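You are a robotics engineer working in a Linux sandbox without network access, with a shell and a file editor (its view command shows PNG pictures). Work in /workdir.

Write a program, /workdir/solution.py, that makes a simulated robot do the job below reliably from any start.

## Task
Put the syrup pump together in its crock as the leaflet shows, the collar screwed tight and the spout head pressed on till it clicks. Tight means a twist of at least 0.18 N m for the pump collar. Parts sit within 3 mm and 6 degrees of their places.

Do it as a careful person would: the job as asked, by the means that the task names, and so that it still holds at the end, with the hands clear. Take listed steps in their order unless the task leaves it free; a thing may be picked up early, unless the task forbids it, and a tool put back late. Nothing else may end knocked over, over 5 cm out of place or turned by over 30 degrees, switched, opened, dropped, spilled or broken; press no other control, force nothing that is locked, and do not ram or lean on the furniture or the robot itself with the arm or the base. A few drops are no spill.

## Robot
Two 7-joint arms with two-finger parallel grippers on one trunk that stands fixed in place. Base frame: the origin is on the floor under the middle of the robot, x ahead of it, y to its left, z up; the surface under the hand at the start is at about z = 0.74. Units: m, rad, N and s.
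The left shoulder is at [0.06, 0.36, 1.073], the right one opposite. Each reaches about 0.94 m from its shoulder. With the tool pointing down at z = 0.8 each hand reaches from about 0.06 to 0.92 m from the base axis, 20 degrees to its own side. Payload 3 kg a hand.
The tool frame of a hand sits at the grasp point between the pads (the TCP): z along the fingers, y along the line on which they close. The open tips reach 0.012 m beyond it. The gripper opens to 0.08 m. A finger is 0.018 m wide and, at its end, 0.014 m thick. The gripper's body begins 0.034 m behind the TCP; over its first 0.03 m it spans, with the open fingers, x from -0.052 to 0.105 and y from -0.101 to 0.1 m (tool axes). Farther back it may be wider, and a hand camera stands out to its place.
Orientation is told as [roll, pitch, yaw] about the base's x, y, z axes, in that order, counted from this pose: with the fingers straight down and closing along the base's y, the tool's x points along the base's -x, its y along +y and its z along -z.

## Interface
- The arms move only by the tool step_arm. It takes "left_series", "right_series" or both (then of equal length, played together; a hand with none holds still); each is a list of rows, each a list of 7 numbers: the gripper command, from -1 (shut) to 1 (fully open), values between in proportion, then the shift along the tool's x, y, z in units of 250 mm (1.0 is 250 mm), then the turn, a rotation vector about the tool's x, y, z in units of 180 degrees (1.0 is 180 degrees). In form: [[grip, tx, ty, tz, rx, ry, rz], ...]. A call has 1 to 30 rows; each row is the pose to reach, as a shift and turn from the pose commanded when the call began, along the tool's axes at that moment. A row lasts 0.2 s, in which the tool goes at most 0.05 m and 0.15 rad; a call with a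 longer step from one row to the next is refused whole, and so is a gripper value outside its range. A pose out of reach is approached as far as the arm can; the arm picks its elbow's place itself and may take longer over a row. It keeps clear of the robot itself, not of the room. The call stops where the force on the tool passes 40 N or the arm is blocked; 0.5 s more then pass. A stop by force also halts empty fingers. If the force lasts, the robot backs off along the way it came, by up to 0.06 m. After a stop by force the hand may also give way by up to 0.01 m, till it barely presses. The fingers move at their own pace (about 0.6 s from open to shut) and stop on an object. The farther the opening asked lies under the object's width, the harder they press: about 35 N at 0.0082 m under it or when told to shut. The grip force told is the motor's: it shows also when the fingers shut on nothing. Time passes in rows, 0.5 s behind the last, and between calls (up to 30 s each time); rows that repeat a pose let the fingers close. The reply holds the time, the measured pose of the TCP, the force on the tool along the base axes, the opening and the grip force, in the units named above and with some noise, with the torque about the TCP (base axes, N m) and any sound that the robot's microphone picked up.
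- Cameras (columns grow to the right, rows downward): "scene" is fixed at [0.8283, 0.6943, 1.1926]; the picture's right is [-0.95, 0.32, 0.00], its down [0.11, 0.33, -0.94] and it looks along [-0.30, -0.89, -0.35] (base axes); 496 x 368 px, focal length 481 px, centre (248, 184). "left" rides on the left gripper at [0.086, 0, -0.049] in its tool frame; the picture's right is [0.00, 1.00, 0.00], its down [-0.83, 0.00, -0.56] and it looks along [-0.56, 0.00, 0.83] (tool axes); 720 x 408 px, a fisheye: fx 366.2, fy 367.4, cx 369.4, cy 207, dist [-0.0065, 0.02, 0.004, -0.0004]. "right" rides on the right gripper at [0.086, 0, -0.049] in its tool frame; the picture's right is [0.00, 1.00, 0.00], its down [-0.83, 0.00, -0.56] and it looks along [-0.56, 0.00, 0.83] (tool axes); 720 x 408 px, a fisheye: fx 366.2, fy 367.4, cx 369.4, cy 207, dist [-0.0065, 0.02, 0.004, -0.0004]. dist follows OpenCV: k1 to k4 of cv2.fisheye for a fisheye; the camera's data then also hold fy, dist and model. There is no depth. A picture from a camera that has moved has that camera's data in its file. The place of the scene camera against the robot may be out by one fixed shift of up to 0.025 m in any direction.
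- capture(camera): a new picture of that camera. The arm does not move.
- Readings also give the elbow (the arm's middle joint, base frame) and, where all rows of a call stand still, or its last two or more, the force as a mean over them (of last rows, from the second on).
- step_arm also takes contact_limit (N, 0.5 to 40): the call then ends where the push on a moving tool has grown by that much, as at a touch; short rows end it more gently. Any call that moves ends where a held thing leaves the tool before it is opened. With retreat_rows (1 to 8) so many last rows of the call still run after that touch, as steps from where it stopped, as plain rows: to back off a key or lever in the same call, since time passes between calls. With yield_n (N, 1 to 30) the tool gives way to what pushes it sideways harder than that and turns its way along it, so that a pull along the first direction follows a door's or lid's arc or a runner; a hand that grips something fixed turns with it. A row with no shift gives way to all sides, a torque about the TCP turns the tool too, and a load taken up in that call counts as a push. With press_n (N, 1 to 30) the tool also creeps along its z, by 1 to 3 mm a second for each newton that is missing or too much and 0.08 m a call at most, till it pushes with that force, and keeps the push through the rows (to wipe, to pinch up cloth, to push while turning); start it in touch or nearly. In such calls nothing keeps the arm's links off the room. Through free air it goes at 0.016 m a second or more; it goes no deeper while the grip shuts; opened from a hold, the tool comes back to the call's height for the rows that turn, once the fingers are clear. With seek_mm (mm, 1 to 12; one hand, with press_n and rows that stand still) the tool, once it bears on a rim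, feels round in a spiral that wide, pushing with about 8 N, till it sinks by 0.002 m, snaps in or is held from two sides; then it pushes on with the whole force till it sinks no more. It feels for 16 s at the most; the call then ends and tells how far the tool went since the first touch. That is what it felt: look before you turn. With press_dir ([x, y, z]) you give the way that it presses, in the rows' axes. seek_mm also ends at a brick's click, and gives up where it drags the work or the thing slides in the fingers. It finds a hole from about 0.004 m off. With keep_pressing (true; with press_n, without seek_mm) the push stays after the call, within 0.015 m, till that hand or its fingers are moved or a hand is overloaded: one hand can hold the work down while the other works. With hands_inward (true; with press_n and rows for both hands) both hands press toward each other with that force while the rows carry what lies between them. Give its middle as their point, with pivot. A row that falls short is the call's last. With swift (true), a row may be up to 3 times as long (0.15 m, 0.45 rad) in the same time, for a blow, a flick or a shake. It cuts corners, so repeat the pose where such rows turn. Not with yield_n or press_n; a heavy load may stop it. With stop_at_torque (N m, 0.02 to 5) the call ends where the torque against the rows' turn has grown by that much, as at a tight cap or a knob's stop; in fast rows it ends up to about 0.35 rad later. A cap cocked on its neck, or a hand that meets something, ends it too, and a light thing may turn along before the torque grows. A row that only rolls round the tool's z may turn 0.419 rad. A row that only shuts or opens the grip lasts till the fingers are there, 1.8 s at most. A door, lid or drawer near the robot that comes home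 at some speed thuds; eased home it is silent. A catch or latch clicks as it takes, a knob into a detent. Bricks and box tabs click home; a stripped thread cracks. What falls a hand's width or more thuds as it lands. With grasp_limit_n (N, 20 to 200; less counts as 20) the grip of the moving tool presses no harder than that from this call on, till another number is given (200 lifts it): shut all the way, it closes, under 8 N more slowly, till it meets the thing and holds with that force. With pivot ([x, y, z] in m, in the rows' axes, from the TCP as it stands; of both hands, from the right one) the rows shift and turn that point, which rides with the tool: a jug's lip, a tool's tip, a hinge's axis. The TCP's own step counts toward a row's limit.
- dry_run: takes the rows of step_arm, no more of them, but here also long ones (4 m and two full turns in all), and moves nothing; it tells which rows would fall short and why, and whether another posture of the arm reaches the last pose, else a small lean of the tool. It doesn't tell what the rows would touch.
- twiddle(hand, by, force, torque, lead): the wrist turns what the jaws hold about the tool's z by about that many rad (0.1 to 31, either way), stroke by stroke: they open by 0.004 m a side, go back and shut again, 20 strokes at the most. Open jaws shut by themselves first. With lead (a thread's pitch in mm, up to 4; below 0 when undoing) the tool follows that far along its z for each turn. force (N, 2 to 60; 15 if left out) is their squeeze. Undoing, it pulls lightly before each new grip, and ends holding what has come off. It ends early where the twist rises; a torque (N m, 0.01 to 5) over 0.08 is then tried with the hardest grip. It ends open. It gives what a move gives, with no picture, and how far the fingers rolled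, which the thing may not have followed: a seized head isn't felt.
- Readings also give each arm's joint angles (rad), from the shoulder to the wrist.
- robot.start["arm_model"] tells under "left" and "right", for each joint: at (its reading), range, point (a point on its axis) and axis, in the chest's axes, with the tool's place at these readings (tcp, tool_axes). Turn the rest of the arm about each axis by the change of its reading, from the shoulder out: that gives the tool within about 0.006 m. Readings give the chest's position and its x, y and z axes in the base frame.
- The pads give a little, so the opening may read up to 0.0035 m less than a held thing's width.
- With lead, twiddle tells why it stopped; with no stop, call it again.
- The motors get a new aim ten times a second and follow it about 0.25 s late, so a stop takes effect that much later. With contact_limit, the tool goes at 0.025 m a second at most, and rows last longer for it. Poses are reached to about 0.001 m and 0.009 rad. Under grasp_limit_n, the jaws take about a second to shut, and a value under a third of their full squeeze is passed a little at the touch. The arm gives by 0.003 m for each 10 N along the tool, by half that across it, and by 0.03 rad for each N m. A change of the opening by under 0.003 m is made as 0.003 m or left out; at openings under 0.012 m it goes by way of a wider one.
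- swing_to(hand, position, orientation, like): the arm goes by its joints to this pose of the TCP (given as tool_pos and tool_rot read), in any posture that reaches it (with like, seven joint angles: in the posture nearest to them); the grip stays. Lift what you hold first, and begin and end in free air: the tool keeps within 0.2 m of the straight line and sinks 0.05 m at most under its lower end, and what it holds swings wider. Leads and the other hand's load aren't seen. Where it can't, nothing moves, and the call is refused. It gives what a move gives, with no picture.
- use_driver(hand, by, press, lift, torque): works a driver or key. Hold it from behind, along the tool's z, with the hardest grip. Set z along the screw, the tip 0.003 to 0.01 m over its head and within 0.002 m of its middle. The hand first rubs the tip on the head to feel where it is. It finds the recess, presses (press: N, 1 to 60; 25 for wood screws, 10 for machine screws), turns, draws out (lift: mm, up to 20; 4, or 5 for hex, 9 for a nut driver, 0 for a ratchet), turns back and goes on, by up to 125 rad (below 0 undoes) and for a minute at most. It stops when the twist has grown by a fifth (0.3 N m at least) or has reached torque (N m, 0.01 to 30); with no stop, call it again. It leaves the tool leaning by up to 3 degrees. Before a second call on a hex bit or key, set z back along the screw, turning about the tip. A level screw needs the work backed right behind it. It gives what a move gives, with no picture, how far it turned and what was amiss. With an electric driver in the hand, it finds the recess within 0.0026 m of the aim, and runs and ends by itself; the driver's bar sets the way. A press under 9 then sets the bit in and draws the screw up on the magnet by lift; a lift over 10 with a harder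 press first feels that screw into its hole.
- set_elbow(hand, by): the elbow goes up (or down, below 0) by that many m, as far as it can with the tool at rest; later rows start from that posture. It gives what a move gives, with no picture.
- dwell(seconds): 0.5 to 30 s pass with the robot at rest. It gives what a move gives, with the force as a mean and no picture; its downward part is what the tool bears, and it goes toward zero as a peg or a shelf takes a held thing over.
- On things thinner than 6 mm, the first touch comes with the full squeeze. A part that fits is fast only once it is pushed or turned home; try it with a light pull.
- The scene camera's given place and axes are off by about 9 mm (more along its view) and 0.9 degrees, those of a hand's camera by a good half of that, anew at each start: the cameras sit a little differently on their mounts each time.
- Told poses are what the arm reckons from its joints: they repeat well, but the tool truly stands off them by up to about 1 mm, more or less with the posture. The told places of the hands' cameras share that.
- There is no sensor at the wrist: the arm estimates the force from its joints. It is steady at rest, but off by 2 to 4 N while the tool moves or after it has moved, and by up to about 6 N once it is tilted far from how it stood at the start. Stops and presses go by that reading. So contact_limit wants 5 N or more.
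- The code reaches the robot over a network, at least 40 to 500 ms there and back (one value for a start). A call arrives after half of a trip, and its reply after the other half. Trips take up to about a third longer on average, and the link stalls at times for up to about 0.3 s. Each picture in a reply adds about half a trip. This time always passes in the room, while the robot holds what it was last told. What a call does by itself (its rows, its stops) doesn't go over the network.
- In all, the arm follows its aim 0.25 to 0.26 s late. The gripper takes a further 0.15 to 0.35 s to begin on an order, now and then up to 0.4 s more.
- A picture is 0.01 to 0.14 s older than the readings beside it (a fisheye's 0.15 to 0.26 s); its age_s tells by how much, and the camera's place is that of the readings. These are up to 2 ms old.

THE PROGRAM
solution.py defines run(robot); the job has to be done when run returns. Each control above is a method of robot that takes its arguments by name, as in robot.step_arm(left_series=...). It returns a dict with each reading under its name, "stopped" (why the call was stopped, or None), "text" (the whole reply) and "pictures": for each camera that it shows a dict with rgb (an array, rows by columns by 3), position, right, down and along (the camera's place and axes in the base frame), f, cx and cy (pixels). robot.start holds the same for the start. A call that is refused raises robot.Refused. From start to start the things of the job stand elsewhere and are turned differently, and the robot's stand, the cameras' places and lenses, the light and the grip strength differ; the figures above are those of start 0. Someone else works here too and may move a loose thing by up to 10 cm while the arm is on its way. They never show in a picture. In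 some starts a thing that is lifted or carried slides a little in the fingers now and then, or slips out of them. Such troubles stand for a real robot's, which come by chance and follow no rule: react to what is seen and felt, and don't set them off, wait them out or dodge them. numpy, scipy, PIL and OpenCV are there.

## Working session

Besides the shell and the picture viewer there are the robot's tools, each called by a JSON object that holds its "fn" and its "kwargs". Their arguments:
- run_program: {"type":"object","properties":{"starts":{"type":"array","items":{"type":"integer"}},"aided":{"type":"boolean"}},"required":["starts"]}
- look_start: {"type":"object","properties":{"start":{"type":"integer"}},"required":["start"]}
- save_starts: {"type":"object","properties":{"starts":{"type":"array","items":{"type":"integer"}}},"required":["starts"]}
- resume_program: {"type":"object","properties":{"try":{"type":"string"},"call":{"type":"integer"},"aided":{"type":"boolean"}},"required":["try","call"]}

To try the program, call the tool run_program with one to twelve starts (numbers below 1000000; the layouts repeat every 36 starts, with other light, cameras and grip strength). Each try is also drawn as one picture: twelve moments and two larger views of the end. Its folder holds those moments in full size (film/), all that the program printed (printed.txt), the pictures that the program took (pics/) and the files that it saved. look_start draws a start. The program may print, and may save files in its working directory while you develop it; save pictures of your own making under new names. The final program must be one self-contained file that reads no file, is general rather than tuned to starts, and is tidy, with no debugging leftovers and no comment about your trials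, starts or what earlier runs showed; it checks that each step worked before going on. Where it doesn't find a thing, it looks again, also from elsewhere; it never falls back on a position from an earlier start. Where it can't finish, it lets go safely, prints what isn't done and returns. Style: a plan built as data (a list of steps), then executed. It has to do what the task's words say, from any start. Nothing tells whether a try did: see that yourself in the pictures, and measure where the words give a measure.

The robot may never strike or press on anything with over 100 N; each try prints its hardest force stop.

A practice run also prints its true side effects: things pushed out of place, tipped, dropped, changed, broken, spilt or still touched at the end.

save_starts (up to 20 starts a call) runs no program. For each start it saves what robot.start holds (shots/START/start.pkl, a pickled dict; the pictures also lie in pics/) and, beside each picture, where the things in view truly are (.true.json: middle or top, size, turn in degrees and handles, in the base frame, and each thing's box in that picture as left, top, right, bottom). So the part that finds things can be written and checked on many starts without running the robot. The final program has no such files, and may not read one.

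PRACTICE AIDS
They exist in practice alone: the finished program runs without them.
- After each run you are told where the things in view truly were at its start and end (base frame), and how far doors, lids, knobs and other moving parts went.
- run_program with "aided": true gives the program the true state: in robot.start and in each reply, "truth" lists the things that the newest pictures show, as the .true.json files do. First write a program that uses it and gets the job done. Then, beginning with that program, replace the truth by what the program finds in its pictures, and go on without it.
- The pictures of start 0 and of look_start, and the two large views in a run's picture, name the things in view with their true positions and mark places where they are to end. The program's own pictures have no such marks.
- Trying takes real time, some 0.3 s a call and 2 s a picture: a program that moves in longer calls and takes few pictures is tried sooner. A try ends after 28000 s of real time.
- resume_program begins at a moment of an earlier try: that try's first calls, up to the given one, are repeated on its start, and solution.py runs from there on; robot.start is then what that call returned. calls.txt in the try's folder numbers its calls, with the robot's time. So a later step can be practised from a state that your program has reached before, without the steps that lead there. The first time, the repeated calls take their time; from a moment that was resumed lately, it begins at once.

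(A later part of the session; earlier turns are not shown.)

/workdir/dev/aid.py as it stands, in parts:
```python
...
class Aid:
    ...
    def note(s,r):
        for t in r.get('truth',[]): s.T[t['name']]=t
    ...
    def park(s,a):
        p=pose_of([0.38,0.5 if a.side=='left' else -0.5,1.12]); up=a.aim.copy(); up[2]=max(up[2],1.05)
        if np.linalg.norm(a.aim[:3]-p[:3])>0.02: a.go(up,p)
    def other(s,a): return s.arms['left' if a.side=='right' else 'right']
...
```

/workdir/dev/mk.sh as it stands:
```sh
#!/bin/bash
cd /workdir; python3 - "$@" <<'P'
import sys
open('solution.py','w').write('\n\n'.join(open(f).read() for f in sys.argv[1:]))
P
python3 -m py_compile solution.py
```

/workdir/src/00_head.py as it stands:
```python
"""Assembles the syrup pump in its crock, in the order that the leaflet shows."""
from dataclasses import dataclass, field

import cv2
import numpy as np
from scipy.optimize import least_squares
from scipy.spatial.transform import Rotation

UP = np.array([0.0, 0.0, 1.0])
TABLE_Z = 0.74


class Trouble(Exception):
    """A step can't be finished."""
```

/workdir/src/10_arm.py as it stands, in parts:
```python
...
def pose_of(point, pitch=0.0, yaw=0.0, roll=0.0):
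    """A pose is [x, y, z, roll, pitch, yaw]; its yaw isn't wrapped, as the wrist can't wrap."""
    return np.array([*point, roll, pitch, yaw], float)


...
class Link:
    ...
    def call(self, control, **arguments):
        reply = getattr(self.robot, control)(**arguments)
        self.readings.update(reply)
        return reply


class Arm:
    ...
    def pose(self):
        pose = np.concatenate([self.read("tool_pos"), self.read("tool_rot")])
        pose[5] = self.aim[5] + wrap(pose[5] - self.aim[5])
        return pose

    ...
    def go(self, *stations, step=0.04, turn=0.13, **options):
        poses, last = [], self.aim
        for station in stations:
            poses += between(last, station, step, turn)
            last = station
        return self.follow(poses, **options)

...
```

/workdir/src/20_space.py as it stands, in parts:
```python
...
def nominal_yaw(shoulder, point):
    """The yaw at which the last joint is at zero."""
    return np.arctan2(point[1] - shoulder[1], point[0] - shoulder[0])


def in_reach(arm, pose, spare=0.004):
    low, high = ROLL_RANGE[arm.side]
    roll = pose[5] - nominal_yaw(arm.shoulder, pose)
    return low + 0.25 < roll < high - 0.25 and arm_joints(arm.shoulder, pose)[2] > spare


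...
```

{"fn": "run_program", "kwargs": {"starts": [0,32], "aided": true}}

```text
start 0: the program ran to its end; ended at 85 s after 61 calls; force stops 0; side effects: none; picture: runs/022_start0/film.png
truly, at the start (base frame, m): neck seal middle [0.568, 0.063, 0.759], turned -125.0 degrees; pump barrel middle [0.878, 0.013, 0.796], turned -125.0 degrees; valve ball middle [0.709, 0.101, 0.748], turned 151.0 degrees; pump spring middle [0.726, 0.143, 0.765], turned 23.0 degrees; pump plunger middle [0.737, -0.151, 0.779], turned -150.0 degrees; portion ring middle [0.45, -0.054, 0.747], turned 19.0 degrees; pump collar middle [0.492, -0.152, 0.752], turned -26.0 degrees; spout head middle [0.37, -0.149, 0.755], turned -152.0 degrees; valve rest middle [0.587, 0.089, 0.75], turned -125.0 degrees; syrup crock middle [0.601, -0.106, 0.809], turned -135.0 degrees
truly, at the end (base frame, m): neck seal middle [0.568, 0.063, 0.759], turned -125.0 degrees; pump barrel middle [0.878, 0.013, 0.796], turned -125.0 degrees; valve ball middle [0.709, 0.101, 0.748], turned 151.0 degrees; pump spring middle [0.726, 0.143, 0.765], turned 23.0 degrees; pump plunger middle [0.737, -0.151, 0.779], turned -150.0 degrees; portion ring middle [0.45, -0.054, 0.747], turned 19.0 degrees; pump collar middle [0.492, -0.152, 0.752], turned -26.0 degrees; spout head middle [0.37, -0.149, 0.755], turned -152.0 degrees
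start [ 0.5122  0.1317  1.1261  0.     -0.002   0.002 ] [ 0.4672 -0.2898  1.1185  0.      0.      0.    ]

start 32: the program ran to its end; ended at 107 s after 61 calls; force stops 0; side effects: none; picture: runs/022_start32/film.png
truly, at the start (base frame, m): neck seal middle [0.354, 0.425, 0.759], turned -88.0 degrees; pump barrel middle [0.426, 0.595, 0.796], turned 123.0 degrees; valve ball middle [0.418, 0.386, 0.748], turned -7.0 degrees; pump spring middle [0.607, 0.363, 0.765], turned -47.0 degrees; pump plunger middle [0.486, 0.422, 0.779], turned 37.0 degrees; portion ring middle [0.428, 0.16, 0.747], turned 93.0 degrees; pump collar middle [0.31, 0.218, 0.752], turned -16.0 degrees; spout head middle [0.33, 0.331, 0.755], turned 104.0 degrees; valve rest middle [0.353, 0.457, 0.75], turned -88.0 degrees; syrup crock middle [0.5, 0.3, 0.809], turned -90.0 degrees; drying block middle [0.549, 0.489, 0.765], turned -105.0 degrees; syrup pump leaflet middle [0.787, 0.338, 0.873], turned -77.0 degrees
truly, at the end (base frame, m): neck seal middle [0.354, 0.425, 0.759], turned -88.0 degrees; pump barrel middle [0.426, 0.595, 0.796], turned 123.0 degrees; valve ball middle [0.418, 0.386, 0.748], turned -7.0 degrees; pump spring middle [0.607, 0.363, 0.765], turned -47.0 degrees; pump plunger middle [0.486, 0.422, 0.779], turned 37.0 degrees; portion ring middle [0.428, 0.16, 0.747], turned 93.0 degrees; pump collar middle [0.31, 0.218, 0.752], turned -16.0 degrees; spout head middle [0.33, 0.331, 0.755], turned 104.0 degrees; valve rest middle [0.353, 0.457, 0.75], turned -88.0 degrees; syrup crock middle [0.5, 0.3, 0.809], turned -90.0 degrees; drying block middle [0.549, 0.489, 0.765], turned -105.0 degrees
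start [0.3609 0.4435 1.0973 0.     0.002  0.    ] [0.5726 0.0359 1.0389 0.     0.     0.    ]
```

```bash
cd /workdir; cat > dev/dsheet.py <<'E'
import sys,pickle,glob,numpy as np,cv2
def load(s): return pickle.load(open(sorted(glob.glob(f'/workdir/runs/*_start{s}/data.pkl'))[-1],'rb'))
if __name__=='__main__':
    D=load(int(sys.argv[1])); ims=[v['pic']['rgb'][::-1,::-1] for v in D['views'] if v['tag']==sys.argv[2]]
    sc=float(sys.argv[3]) if len(sys.argv)>3 else 0.7
    S=np.vstack([np.hstack(ims[i:i+3]) for i in range(0,len(ims),3)])
    cv2.imwrite('/workdir/pics/a.png',cv2.resize(S,None,fx=sc,fy=sc,interpolation=cv2.INTER_AREA)[...,::-1])
E
python dev/dsheet.py 0 survey
```

```text
(no output)
```

View /workdir/pics/a.png

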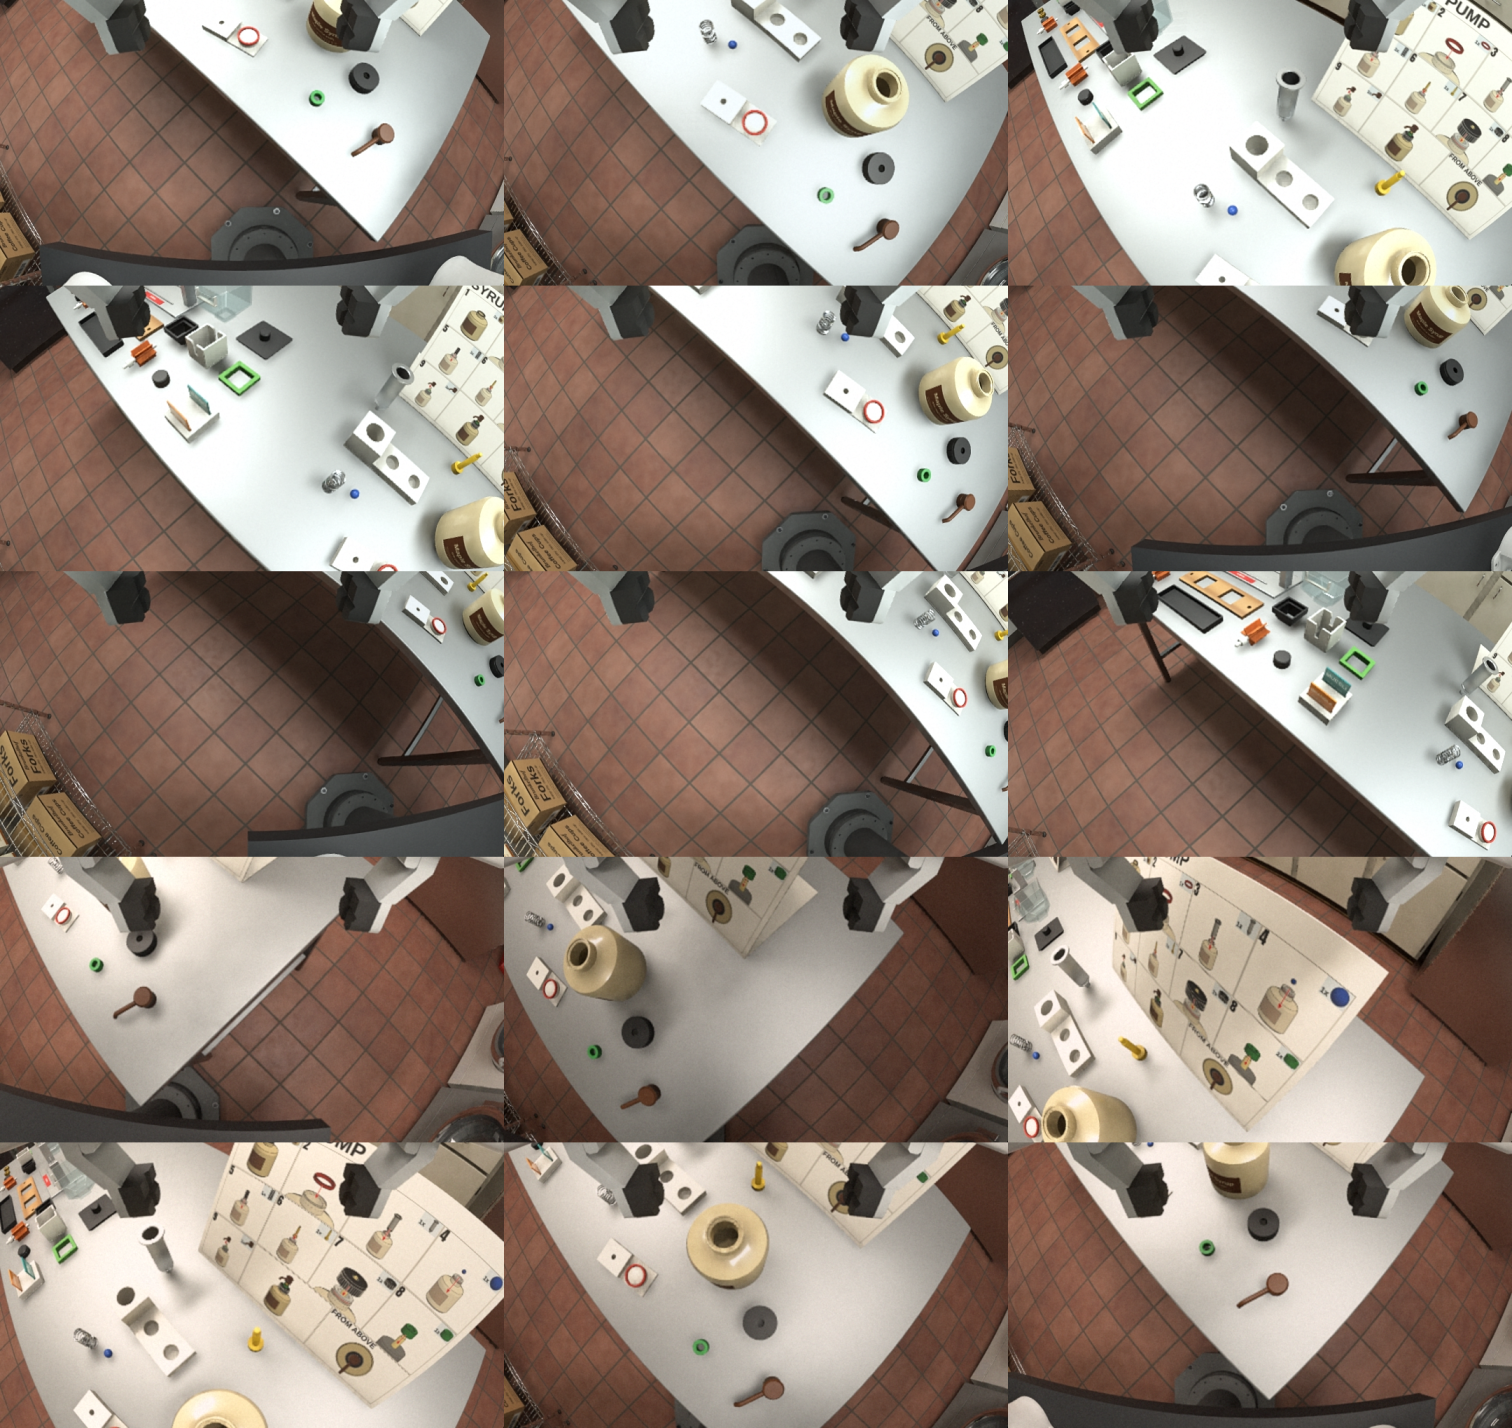

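```bash
cd /workdir && cat > dev/c1.py <<'E'
def run(robot):
    A=Aid(robot); out=[]
    def shot(a,tag):
        h=a.side; r=A.link.call('capture',camera=h); p=r['pictures'][h]; L=A.link.readings; A.note(r)
        out.append(dict(tag=tag,pic=p,hand=h,pose=a.pose(),w=L.get(h+'_opening'),q=L.get(h+'_joint angles')))
    def to(a,g):
        up=a.aim.copy(); up[2]=max(up[2],1.08) if np.linalg.norm(g[:2]-up[:2])>0.01 else up[2]
        st=a.go(up,g,step=0.048,turn=0.14)
        if st or np.abs(a.pose()-g).max()>0.012: print('off',a.side,g,a.pose(),st)
    l,r=A.arms['left'],A.arms['right']
    for a in sorted((l,r),key=lambda a:-abs(a.aim[1])): A.park(a)
    for a,y in((l,0.2),(r,-0.2)):
        to(a,pose_of([0.56,y,1.1],0.5)); shot(a,'first')
    C=np.array(A.T['syrup crock']['centre'])+[0.003,-0.002,0]
    for a,sg in((r,-1),(l,1)):
        A.park(A.other(a))
        for k,dy in enumerate((0.22,0.04)):
            for dx,p in [(-0.22,0.4),(-0.06,0.45),(0.1,0.1)][::1 if k%2==0 else -1]:
                g=pose_of([max(C[0]+dx,0.33),C[1]+sg*dy,1.08],p)
                while not in_reach(a,g,0.02): g[:2]+=0.02*(a.shoulder[:2]-g[:2])
                to(a,g); shot(a,'survey')
        y0=nominal_yaw(a.shoulder,C)+(-0.5 if a.side=='left' else 0.5)
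        for k,z in enumerate((1.05,0.93)):
            for d in (-1.9,0,1.9)[::1 if k%2==0 else -1]:
                to(a,pose_of([C[0],C[1],z],0,y0+d)); shot(a,'calib')
    pickle.dump(dict(views=out,T=A.T),open('data.pkl','wb'))
E
dev/mk.sh src/00_head.py src/10_arm.py src/20_space.py dev/aid.py dev/c1.py
```

```text
(no output)
```

{"fn": "run_program", "kwargs": {"starts": [2,5,6,7,8,12,13,18,22,24,32,34], "aided": true}}

```text
start 2: the program ran to its end; ended at 90 s after 57 calls; force stops 0; side effects: none; picture: runs/023_start2/film.png
truly, at the start (base frame, m): neck seal middle [0.603, 0.05, 0.759], turned -126.0 degrees; pump barrel middle [0.676, 0.023, 0.796], turned 145.0 degrees; valve ball middle [0.861, 0.131, 0.748], turned -150.0 degrees; pump spring middle [0.686, 0.242, 0.765], turned 145.0 degrees; pump plunger middle [0.465, -0.075, 0.779], turned 151.0 degrees; portion ring middle [0.474, -0.003, 0.747], turned 25.0 degrees; pump collar middle [0.506, -0.214, 0.752], turned -141.0 degrees; spout head middle [0.345, -0.137, 0.755], turned 62.0 degrees; syrup crock middle [0.601, -0.106, 0.809], turned -135.0 degrees; valve rest middle [0.622, 0.076, 0.75], turned -126.0 degrees; syrup pump leaflet middle [0.838, -0.32, 0.873], turned -140.0 degrees; drying block middle [0.76, 0.025, 0.765], turned -135.0 degrees
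truly, at the end (base frame, m): neck seal middle [0.603, 0.05, 0.759], turned -126.0 degrees; pump barrel middle [0.676, 0.023, 0.796], turned 145.0 degrees; valve ball middle [0.861, 0.131, 0.748], turned -150.0 degrees; pump spring middle [0.686, 0.242, 0.765], turned 145.0 degrees; pump plunger middle [0.465, -0.075, 0.779], turned 151.0 degrees; portion ring middle [0.474, -0.003, 0.747], turned 25.0 degrees; pump collar middle [0.506, -0.214, 0.752], turned -141.0 degrees; spout head middle [0.345, -0.137, 0.755], turned 62.0 degrees; syrup crock middle [0.601, -0.106, 0.809], turned -135.0 degrees; valve rest middle [0.622, 0.076, 0.75], turned -126.0 degrees; drying block middle [0.76, 0.025, 0.765], turned -135.0 degrees; syrup pump leaflet middle [0.838, -0.32, 0.873], turned -140.0 degrees

start 5: the program ran to its end; ended at 93 s after 57 calls; force stops 0; side effects: none; picture: runs/023_start5/film.png
truly, at the start (base frame, m): neck seal middle [0.593, 0.14, 0.759], turned -158.0 degrees; pump barrel middle [0.758, 0.23, 0.796], turned 86.0 degrees; valve ball middle [0.675, -0.078, 0.748], turned 60.0 degrees; pump spring middle [0.802, -0.063, 0.765], turned -24.0 degrees; pump plunger middle [0.534, 0.092, 0.779], turned -96.0 degrees; portion ring middle [0.383, -0.103, 0.747], turned -123.0 degrees; pump collar middle [0.429, -0.205, 0.752], turned 100.0 degrees; spout head middle [0.436, 0.063, 0.755], turned -97.0 degrees; syrup crock middle [0.601, -0.035, 0.809], turned -135.0 degrees; valve rest middle [0.623, 0.152, 0.75], turned -158.0 degrees; drying block middle [0.76, 0.095, 0.765], turned -135.0 degrees; syrup pump leaflet middle [0.82, -0.257, 0.873], turned -130.0 degrees
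truly, at the end (base frame, m): neck seal middle [0.593, 0.14, 0.759], turned -158.0 degrees; pump barrel middle [0.758, 0.23, 0.796], turned 86.0 degrees; valve ball middle [0.675, -0.078, 0.748], turned 60.0 degrees; pump spring middle [0.802, -0.063, 0.765], turned -24.0 degrees; pump plunger middle [0.534, 0.092, 0.779], turned -96.0 degrees; portion ring middle [0.383, -0.103, 0.747], turned -123.0 degrees; pump collar middle [0.429, -0.205, 0.752], turned 100.0 degrees; spout head middle [0.436, 0.063, 0.755], turned -97.0 degrees; syrup crock middle [0.601, -0.035, 0.809], turned -135.0 degrees; valve rest middle [0.623, 0.152, 0.75], turned -158.0 degrees; drying block middle [0.76, 0.095, 0.765], turned -135.0 degrees; syrup pump leaflet middle [0.82, -0.257, 0.873], turned -130.0 degrees

start 6: the program ran to its end; ended at 91 s after 57 calls; force stops 0; side effects: none; picture: runs/023_start6/film.png
truly, at the start (base frame, m): neck seal middle [0.536, 0.135, 0.759], turned -127.0 degrees; pump barrel middle [0.739, -0.029, 0.796], turned 139.0 degrees; valve ball middle [0.608, 0.213, 0.748], turned 8.0 degrees; pump spring middle [0.409, -0.109, 0.765], turned -159.0 degrees; pump plunger middle [0.65, 0.137, 0.779], turned -170.0 degrees; portion ring middle [0.608, -0.183, 0.747], turned 168.0 degrees; pump collar middle [0.468, 0.048, 0.752], turned 167.0 degrees; spout head middle [0.457, -0.062, 0.755], turned 61.0 degrees; syrup crock middle [0.601, -0.035, 0.809], turned -135.0 degrees; valve rest middle [0.555, 0.161, 0.75], turned -127.0 degrees; syrup pump leaflet middle [0.875, -0.19, 0.873], turned -135.0 degrees; orange granola card middle [0.837, 0.457, 0.771], turned -135.0 degrees; drying block middle [0.76, 0.095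, 0.765], turned -135.0 degrees
truly, at the end (base frame, m): neck seal middle [0.536, 0.135, 0.759], turned -127.0 degrees; pump barrel middle [0.739, -0.029, 0.796], turned 139.0 degrees; valve ball middle [0.608, 0.213, 0.748], turned 8.0 degrees; pump spring middle [0.409, -0.109, 0.765], turned -159.0 degrees; pump plunger middle [0.65, 0.137, 0.779], turned -170.0 degrees; portion ring middle [0.608, -0.183, 0.747], turned 168.0 degrees; pump collar middle [0.468, 0.048, 0.752], turned 167.0 degrees; spout head middle [0.457, -0.062, 0.755], turned 61.0 degrees; syrup crock middle [0.601, -0.035, 0.809], turned -135.0 degrees; valve rest middle [0.555, 0.161, 0.75], turned -127.0 degrees; drying block middle [0.76, 0.095, 0.765], turned -135.0 degrees; syrup pump leaflet middle [0.875, -0.19, 0.873], turned -135.0 degrees

start 7: the program ran to its end; ended at 89 s after 57 calls; force stops 0; side effects: none; picture: runs/023_start7/film.png
truly, at the start (base frame, m): neck seal middle [0.525, 0.156, 0.759], turned -70.0 degrees; pump barrel middle [0.784, 0.258, 0.796], turned -47.0 degrees; valve ball middle [0.438, 0.193, 0.748], turned 121.0 degrees; pump spring middle [0.469, 0.317, 0.765], turned -8.0 degrees; pump plunger middle [0.701, 0.164, 0.779], turned -158.0 degrees; portion ring middle [0.461, 0.04, 0.747], turned -17.0 degrees; pump collar middle [0.693, -0.165, 0.752], turned 83.0 degrees; spout head middle [0.551, -0.103, 0.755], turned 128.0 degrees; drying block middle [0.62, 0.255, 0.765], turned -90.0 degrees; syrup pump leaflet middle [0.867, -0.031, 0.873], turned -85.0 degrees; syrup crock middle [0.6, 0.05, 0.809], turned -90.0 degrees; valve rest middle [0.514, 0.187, 0.75], turned -70.0 degrees; teal muesli card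 middle [0.462, 0.565, 0.771], turned -90.0 degrees; hopper seal middle [0.558, 0.566, 0.747], turned -90.0 degrees; orange granola card middle [0.418, 0.565, 0.771], turned -90.0 degrees; card holder middle [0.44, 0.565, 0.751], turned -90.0 degrees
truly, at the end (base frame, m): neck seal middle [0.525, 0.156, 0.759], turned -70.0 degrees; pump barrel middle [0.784, 0.258, 0.796], turned -47.0 degrees; valve ball middle [0.438, 0.193, 0.748], turned 121.0 degrees; pump spring middle [0.469, 0.317, 0.765], turned -8.0 degrees; pump plunger middle [0.701, 0.164, 0.779], turned -158.0 degrees; portion ring middle [0.461, 0.04, 0.747], turned -17.0 degrees; pump collar middle [0.693, -0.165, 0.752], turned 83.0 degrees; spout head middle [0.551, -0.103, 0.755], turned 128.0 degrees; syrup crock middle [0.6, 0.05, 0.809], turned -90.0 degrees; valve rest middle [0.514, 0.187, 0.75], turned -70.0 degrees; drying block middle [0.62, 0.255, 0.765], turned -90.0 degrees; syrup pump leaflet middle [0.867, -0.031, 0.873], turned -85.0 degrees

start 8: the program ran to its end; ended at 96 s after 57 calls; force stops 0; side effects: none; picture: runs/023_start8/film.png
truly, at the start (base frame, m): neck seal middle [0.683, 0.162, 0.759], turned -122.0 degrees; pump barrel middle [0.929, 0.201, 0.796], turned -104.0 degrees; valve ball middle [0.75, 0.281, 0.748], turned 26.0 degrees; pump spring middle [0.719, -0.04, 0.765], turned 40.0 degrees; pump plunger middle [0.566, 0.095, 0.779], turned -173.0 degrees; portion ring middle [0.558, -0.068, 0.747], turned 152.0 degrees; pump collar middle [0.461, -0.081, 0.752], turned 124.0 degrees; spout head middle [0.486, 0.017, 0.755], turned 47.0 degrees; syrup crock middle [0.636, 0.0, 0.809], turned -135.0 degrees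; valve rest middle [0.7, 0.189, 0.75], turned -122.0 degrees; syrup pump leaflet middle [0.827, -0.166, 0.873], turned -132.0 degrees
truly, at the end (base frame, m): neck seal middle [0.683, 0.162, 0.759], turned -122.0 degrees; pump barrel middle [0.929, 0.201, 0.796], turned -104.0 degrees; valve ball middle [0.75, 0.281, 0.748], turned 26.0 degrees; pump spring middle [0.719, -0.04, 0.765], turned 40.0 degrees; pump plunger middle [0.566, 0.095, 0.779], turned -173.0 degrees; portion ring middle [0.558, -0.068, 0.747], turned 152.0 degrees; pump collar middle [0.461, -0.081, 0.752], turned 124.0 degrees; spout head middle [0.486, 0.017, 0.755], turned 47.0 degrees; syrup crock middle [0.636, 0.0, 0.809], turned -135.0 degrees; syrup pump leaflet middle [0.827, -0.166, 0.873], turned -132.0 degrees; valve rest middle [0.7, 0.189, 0.75], turned -122.0 degrees; drying block middle [0.795, 0.131, 0.765], turned -135.0 degrees

start 12: the program ran to its end; ended at 82 s after 57 calls; force stops 0; side effects: none; picture: runs/023_start12/film.png
truly, at the start (base frame, m): neck seal middle [0.728, 0.192, 0.759], turned -137.0 degrees; pump barrel middle [0.873, 0.232, 0.796], turned -58.0 degrees; valve ball middle [0.504, 0.158, 0.748], turned 0.0 degrees; pump spring middle [0.599, 0.229, 0.765], turned 91.0 degrees; pump plunger middle [0.593, 0.095, 0.779], turned 145.0 degrees; portion ring middle [0.539, 0.108, 0.747], turned 120.0 degrees; pump collar middle [0.528, -0.1, 0.752], turned 102.0 degrees; spout head middle [0.578, -0.154, 0.755], turned 135.0 degrees; syrup pump leaflet middle [0.741, -0.224, 0.873], turned -140.0 degrees; syrup crock middle [0.636, 0.0, 0.809], turned -135.0 degrees; valve rest middle [0.752, 0.214, 0.75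], turned -137.0 degrees
truly, at the end (base frame, m): neck seal middle [0.728, 0.192, 0.759], turned -137.0 degrees; pump barrel middle [0.873, 0.232, 0.796], turned -58.0 degrees; valve ball middle [0.504, 0.158, 0.748], turned 0.0 degrees; pump spring middle [0.599, 0.229, 0.765], turned 91.0 degrees; pump plunger middle [0.593, 0.095, 0.779], turned 145.0 degrees; portion ring middle [0.539, 0.108, 0.747], turned 120.0 degrees; pump collar middle [0.528, -0.1, 0.752], turned 102.0 degrees; spout head middle [0.578, -0.154, 0.755], turned 135.0 degrees; syrup crock middle [0.636, 0.0, 0.809], turned -135.0 degrees; syrup pump leaflet middle [0.741, -0.224, 0.873], turned -140.0 degrees; drying block middle [0.795, 0.131, 0.765], turned -135.0 degrees; valve rest middle [0.752, 0.214, 0.75], turned -137.0 degrees

start 13: the program ran to its end; ended at 89 s after 57 calls; force stops 0; side effects: none; picture: runs/023_start13/film.png
truly, at the start (base frame, m): neck seal middle [0.68, 0.051, 0.759], turned -134.0 degrees; pump barrel middle [0.899, 0.033, 0.796], turned -90.0 degrees; valve ball middle [0.771, 0.128, 0.748], turned 147.0 degrees; pump spring middle [0.917, 0.119, 0.765], turned -153.0 degrees; pump plunger middle [0.571, 0.162, 0.779], turned 52.0 degrees; portion ring middle [0.615, 0.092, 0.747], turned -42.0 degrees; pump collar middle [0.488, -0.035, 0.752], turned 154.0 degrees; spout head middle [0.468, -0.134, 0.755], turned -137.0 degrees; syrup pump leaflet middle [0.81, -0.316, 0.873], turned -131.0 degrees; syrup crock middle [0.636, -0.071, 0.809], turned -135.0 degrees; valve rest middle [0.703, 0.074, 0.75], turned -134.0 degrees
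truly, at the end (base frame, m): neck seal middle [0.68, 0.051, 0.759], turned -134.0 degrees; pump barrel middle [0.899, 0.033, 0.796], turned -90.0 degrees; valve ball middle [0.771, 0.128, 0.748], turned 147.0 degrees; pump spring middle [0.917, 0.119, 0.765], turned -153.0 degrees; pump plunger middle [0.571, 0.162, 0.779], turned 52.0 degrees; portion ring middle [0.615, 0.092, 0.747], turned -42.0 degrees; pump collar middle [0.488, -0.035, 0.752], turned 154.0 degrees; spout head middle [0.468, -0.134, 0.755], turned -137.0 degrees; syrup crock middle [0.636, -0.071, 0.809], turned -135.0 degrees; valve rest middle [0.703, 0.074, 0.75], turned -134.0 degrees; drying block middle [0.795, 0.06, 0.765], turned -135.0 degrees; syrup pump leaflet middle [0.81, -0.316, 0.873], turned -131.0 degrees

start 18: the program ran to its end; ended at 87 s after 57 calls; force stops 0; side effects: none; picture: runs/023_start18/film.png
truly, at the start (base frame, m): neck seal middle [0.696, 0.069, 0.759], turned -139.0 degrees; pump barrel middle [0.768, 0.199, 0.796], turned 179.0 degrees; valve ball middle [0.581, -0.005, 0.748], turned 73.0 degrees; pump spring middle [0.66, 0.172, 0.765], turned 157.0 degrees; pump plunger middle [0.722, -0.196, 0.779], turned -90.0 degrees; portion ring middle [0.429, -0.26, 0.747], turned -172.0 degrees; pump collar middle [0.608, -0.283, 0.752], turned 2.0 degrees; spout head middle [0.346, -0.179, 0.755], turned -49.0 degrees; syrup crock middle [0.601, -0.106, 0.809], turned -135.0 degrees; syrup pump leaflet middle [0.81, -0.314, 0.873], turned -132.0 degrees; valve rest middle [0.72, 0.091, 0.75], turned -139.0 degrees
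truly, at the end (base frame, m): neck seal middle [0.696, 0.069, 0.759], turned -139.0 degrees; pump barrel middle [0.768, 0.199, 0.796], turned 179.0 degrees; valve ball middle [0.581, -0.005, 0.748], turned 73.0 degrees; pump spring middle [0.66, 0.172, 0.765], turned 157.0 degrees; pump plunger middle [0.722, -0.196, 0.779], turned -90.0 degrees; portion ring middle [0.429, -0.26, 0.747], turned -172.0 degrees; pump collar middle [0.608, -0.283, 0.752], turned 2.0 degrees; spout head middle [0.346, -0.179, 0.755], turned -49.0 degrees; syrup crock middle [0.601, -0.106, 0.809], turned -135.0 degrees; drying block middle [0.76, 0.025, 0.765], turned -135.0 degrees; valve rest middle [0.72, 0.091, 0.75], turned -139.0 degrees; syrup pump leaflet middle [0.81, -0.314, 0.873], turned -132.0 degrees

start 22: the program ran to its end; ended at 97 s after 57 calls; force stops 0; side effects: none; picture: runs/023_start22/film.png
truly, at the start (base frame, m): neck seal middle [0.631, 0.054, 0.759], turned -139.0 degrees; pump barrel middle [0.649, 0.203, 0.796], turned -120.0 degrees; valve ball middle [0.853, -0.007, 0.748], turned 173.0 degrees; pump spring middle [0.758, 0.2, 0.765], turned -117.0 degrees; pump plunger middle [0.454, -0.076, 0.779], turned -50.0 degrees; portion ring middle [0.515, -0.02, 0.747], turned 175.0 degrees; pump collar middle [0.554, -0.291, 0.752], turned -79.0 degrees; spout head middle [0.442, -0.139, 0.755], turned 50.0 degrees; valve rest middle [0.655, 0.075, 0.75], turned -139.0 degrees; drying block middle [0.76, 0.025, 0.765], turned -135.0 degrees; syrup crock middle [0.601, -0.106, 0.809], turned -135.0 degrees; syrup pump leaflet middle [0.803, -0.306, 0.873], turned -128.0 degrees; teal muesli card middle [0.868, 0.356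, 0.771], turned -135.0 degrees; orange granola card middle [0.837, 0.387, 0.771], turned -135.0 degrees; card holder middle [0.852, 0.371, 0.751], turned -135.0 degrees; hopper seal middle [0.936, 0.288, 0.747], turned -135.0 degrees
truly, at the end (base frame, m): neck seal middle [0.631, 0.054, 0.759], turned -139.0 degrees; pump barrel middle [0.649, 0.203, 0.796], turned -120.0 degrees; valve ball middle [0.853, -0.007, 0.748], turned 173.0 degrees; pump spring middle [0.758, 0.2, 0.765], turned -117.0 degrees; pump plunger middle [0.454, -0.076, 0.779], turned -50.0 degrees; portion ring middle [0.515, -0.02, 0.747], turned 175.0 degrees; pump collar middle [0.554, -0.291, 0.752], turned -79.0 degrees; spout head middle [0.442, -0.139, 0.755], turned 50.0 degrees; syrup crock middle [0.601, -0.106, 0.809], turned -135.0 degrees; valve rest middle [0.655, 0.075, 0.75], turned -139.0 degrees; drying block middle [0.76, 0.025, 0.765], turned -135.0 degrees; syrup pump leaflet middle [0.803, -0.306, 0.873], turned -128.0 degrees

start 24: the program ran to its end; ended at 109 s after 57 calls; force stops 0; side effects: none; picture: runs/023_start24/film.png
truly, at the start (base frame, m): neck seal middle [0.562, 0.09, 0.759], turned -146.0 degrees; pump barrel middle [0.715, -0.011, 0.796], turned 30.0 degrees; valve ball middle [0.792, -0.037, 0.748], turned 139.0 degrees; pump spring middle [0.756, -0.129, 0.765], turned 149.0 degrees; pump plunger middle [0.587, -0.217, 0.779], turned 86.0 degrees; portion ring middle [0.489, -0.205, 0.747], turned 140.0 degrees; pump collar middle [0.524, -0.128, 0.752], turned -52.0 degrees; spout head middle [0.442, -0.007, 0.755], turned 174.0 degrees; syrup crock middle [0.636, -0.071, 0.809], turned -135.0 degrees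; valve rest middle [0.588, 0.107, 0.75], turned -146.0 degrees; syrup pump leaflet middle [0.842, -0.267, 0.873], turned -129.0 degrees; drying block middle [0.791, 0.057, 0.765], turned -135.0 degrees
truly, at the end (base frame, m): neck seal middle [0.562, 0.09, 0.759], turned -146.0 degrees; pump barrel middle [0.715, -0.011, 0.796], turned 30.0 degrees; valve ball middle [0.792, -0.037, 0.748], turned 139.0 degrees; pump spring middle [0.756, -0.129, 0.765], turned 149.0 degrees; pump plunger middle [0.587, -0.217, 0.779], turned 86.0 degrees; portion ring middle [0.489, -0.205, 0.747], turned 140.0 degrees; pump collar middle [0.524, -0.128, 0.752], turned -52.0 degrees; spout head middle [0.442, -0.007, 0.755], turned 174.0 degrees; syrup crock middle [0.636, -0.071, 0.809], turned -135.0 degrees; valve rest middle [0.588, 0.107, 0.75], turned -146.0 degrees; drying block middle [0.791, 0.057, 0.765], turned -135.0 degrees; syrup pump leaflet middle [0.842, -0.267, 0.873], turned -129.0 degrees

start 32: the program ran to its end; ended at 101 s after 58 calls; force stops 0; side effects: none; picture: runs/023_start32/film.png
truly, at the start (base frame, m): neck seal middle [0.354, 0.425, 0.759], turned -88.0 degrees; pump barrel middle [0.426, 0.595, 0.796], turned 123.0 degrees; valve ball middle [0.418, 0.386, 0.748], turned -7.0 degrees; pump spring middle [0.607, 0.363, 0.765], turned -47.0 degrees; pump plunger middle [0.486, 0.422, 0.779], turned 37.0 degrees; portion ring middle [0.428, 0.16, 0.747], turned 93.0 degrees; pump collar middle [0.31, 0.218, 0.752], turned -16.0 degrees; spout head middle [0.33, 0.331, 0.755], turned 104.0 degrees; valve rest middle [0.353, 0.457, 0.75], turned -88.0 degrees; syrup crock middle [0.5, 0.3, 0.809],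 turned -90.0 degrees; drying block middle [0.549, 0.489, 0.765], turned -105.0 degrees; syrup pump leaflet middle [0.787, 0.338, 0.873], turned -77.0 degrees
truly, at the end (base frame, m): neck seal middle [0.354, 0.425, 0.759], turned -88.0 degrees; pump barrel middle [0.426, 0.595, 0.796], turned 123.0 degrees; valve ball middle [0.418, 0.386, 0.748], turned -7.0 degrees; pump spring middle [0.607, 0.363, 0.765], turned -47.0 degrees; pump plunger middle [0.486, 0.422, 0.779], turned 37.0 degrees; portion ring middle [0.428, 0.16, 0.747], turned 93.0 degrees; pump collar middle [0.31, 0.218, 0.752], turned -16.0 degrees; spout head middle [0.33, 0.331, 0.755], turned 104.0 degrees; syrup crock middle [0.5, 0.3, 0.809], turned -90.0 degrees; drying block middle [0.549, 0.489, 0.765], turned -105.0 degrees; valve rest middle [0.353, 0.457, 0.75], turned -88.0 degrees; syrup pump leaflet middle [0.787, 0.338, 0.873], turned -77.0 degrees
off right [ 0.503   0.298   1.05    0.      0.     -0.4218] [ 0.4871  0.2947  1.0526  0.003   0.038  -0.386 ] None
off right [0.503  0.298  1.05   0.     0.     1.4782] [ 0.4864  0.2936  1.0525  0.031  -0.009   1.518 ] None
off right [0.503  0.298  1.05   0.     0.     3.3782] [ 0.4869  0.294   1.053  -0.023  -0.026   3.4172] None
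off right [0.503  0.298  0.93   0.     0.     3.3782] [ 0.4829  0.2956  0.933  -0.023  -0.026   3.4172] None
off right [0.503  0.298  0.93   0.     0.     1.4782] [ 0.4833  0.2952  0.933   0.033  -0.01    1.514 ] None
off right [ 0.503   0.298   0.93    0.      0.     -0.4218] [ 0.4833  0.295   0.9316  0.004   0.038  -0.381 ] None

start 34: the program ran to its end; ended at 91 s after 57 calls; force stops 0; side effects: none; picture: runs/023_start34/film.png
truly, at the start (base frame, m): neck seal middle [0.598, 0.171, 0.759], turned -121.0 degrees; pump barrel middle [0.76, 0.267, 0.796], turned 28.0 degrees; valve ball middle [0.558, -0.11, 0.748], turned -96.0 degrees; pump spring middle [0.501, 0.048, 0.765], turned 101.0 degrees; pump plunger middle [0.831, 0.207, 0.779], turned 115.0 degrees; portion ring middle [0.48, -0.023, 0.747], turned -1.0 degrees; pump collar middle [0.483, -0.248, 0.752], turned -87.0 degrees; spout head middle [0.431, -0.101, 0.755], turned 166.0 degrees; syrup pump leaflet middle [0.769, -0.247, 0.873], turned -149.0 degrees; syrup crock middle [0.601, -0.035, 0.809], turned -135.0 degrees; valve rest middle [0.615, 0.199, 0.75], turned -121.0 degrees
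truly, at the end (base frame, m): neck seal middle [0.598, 0.171, 0.759], turned -121.0 degrees; pump barrel middle [0.76, 0.267, 0.796], turned 28.0 degrees; valve ball middle [0.558, -0.11, 0.748], turned -96.0 degrees; pump spring middle [0.501, 0.048, 0.765], turned 101.0 degrees; pump plunger middle [0.831, 0.207, 0.779], turned 115.0 degrees; portion ring middle [0.48, -0.023, 0.747], turned -1.0 degrees; pump collar middle [0.483, -0.248, 0.752], turned -87.0 degrees; spout head middle [0.431, -0.101, 0.755], turned 166.0 degrees; syrup crock middle [0.601, -0.035, 0.809], turned -135.0 degrees; syrup pump leaflet middle [0.769, -0.247, 0.873], turned -149.0 degrees; valve rest middle [0.615, 0.199, 0.75], turned -121.0 degrees; drying block middle [0.778, 0.118, 0.765], turned -134.0 degrees
```

```bash
cd /workdir; python dev/dsheet.py 7 calib 0.7
```

```text
(no output)
```

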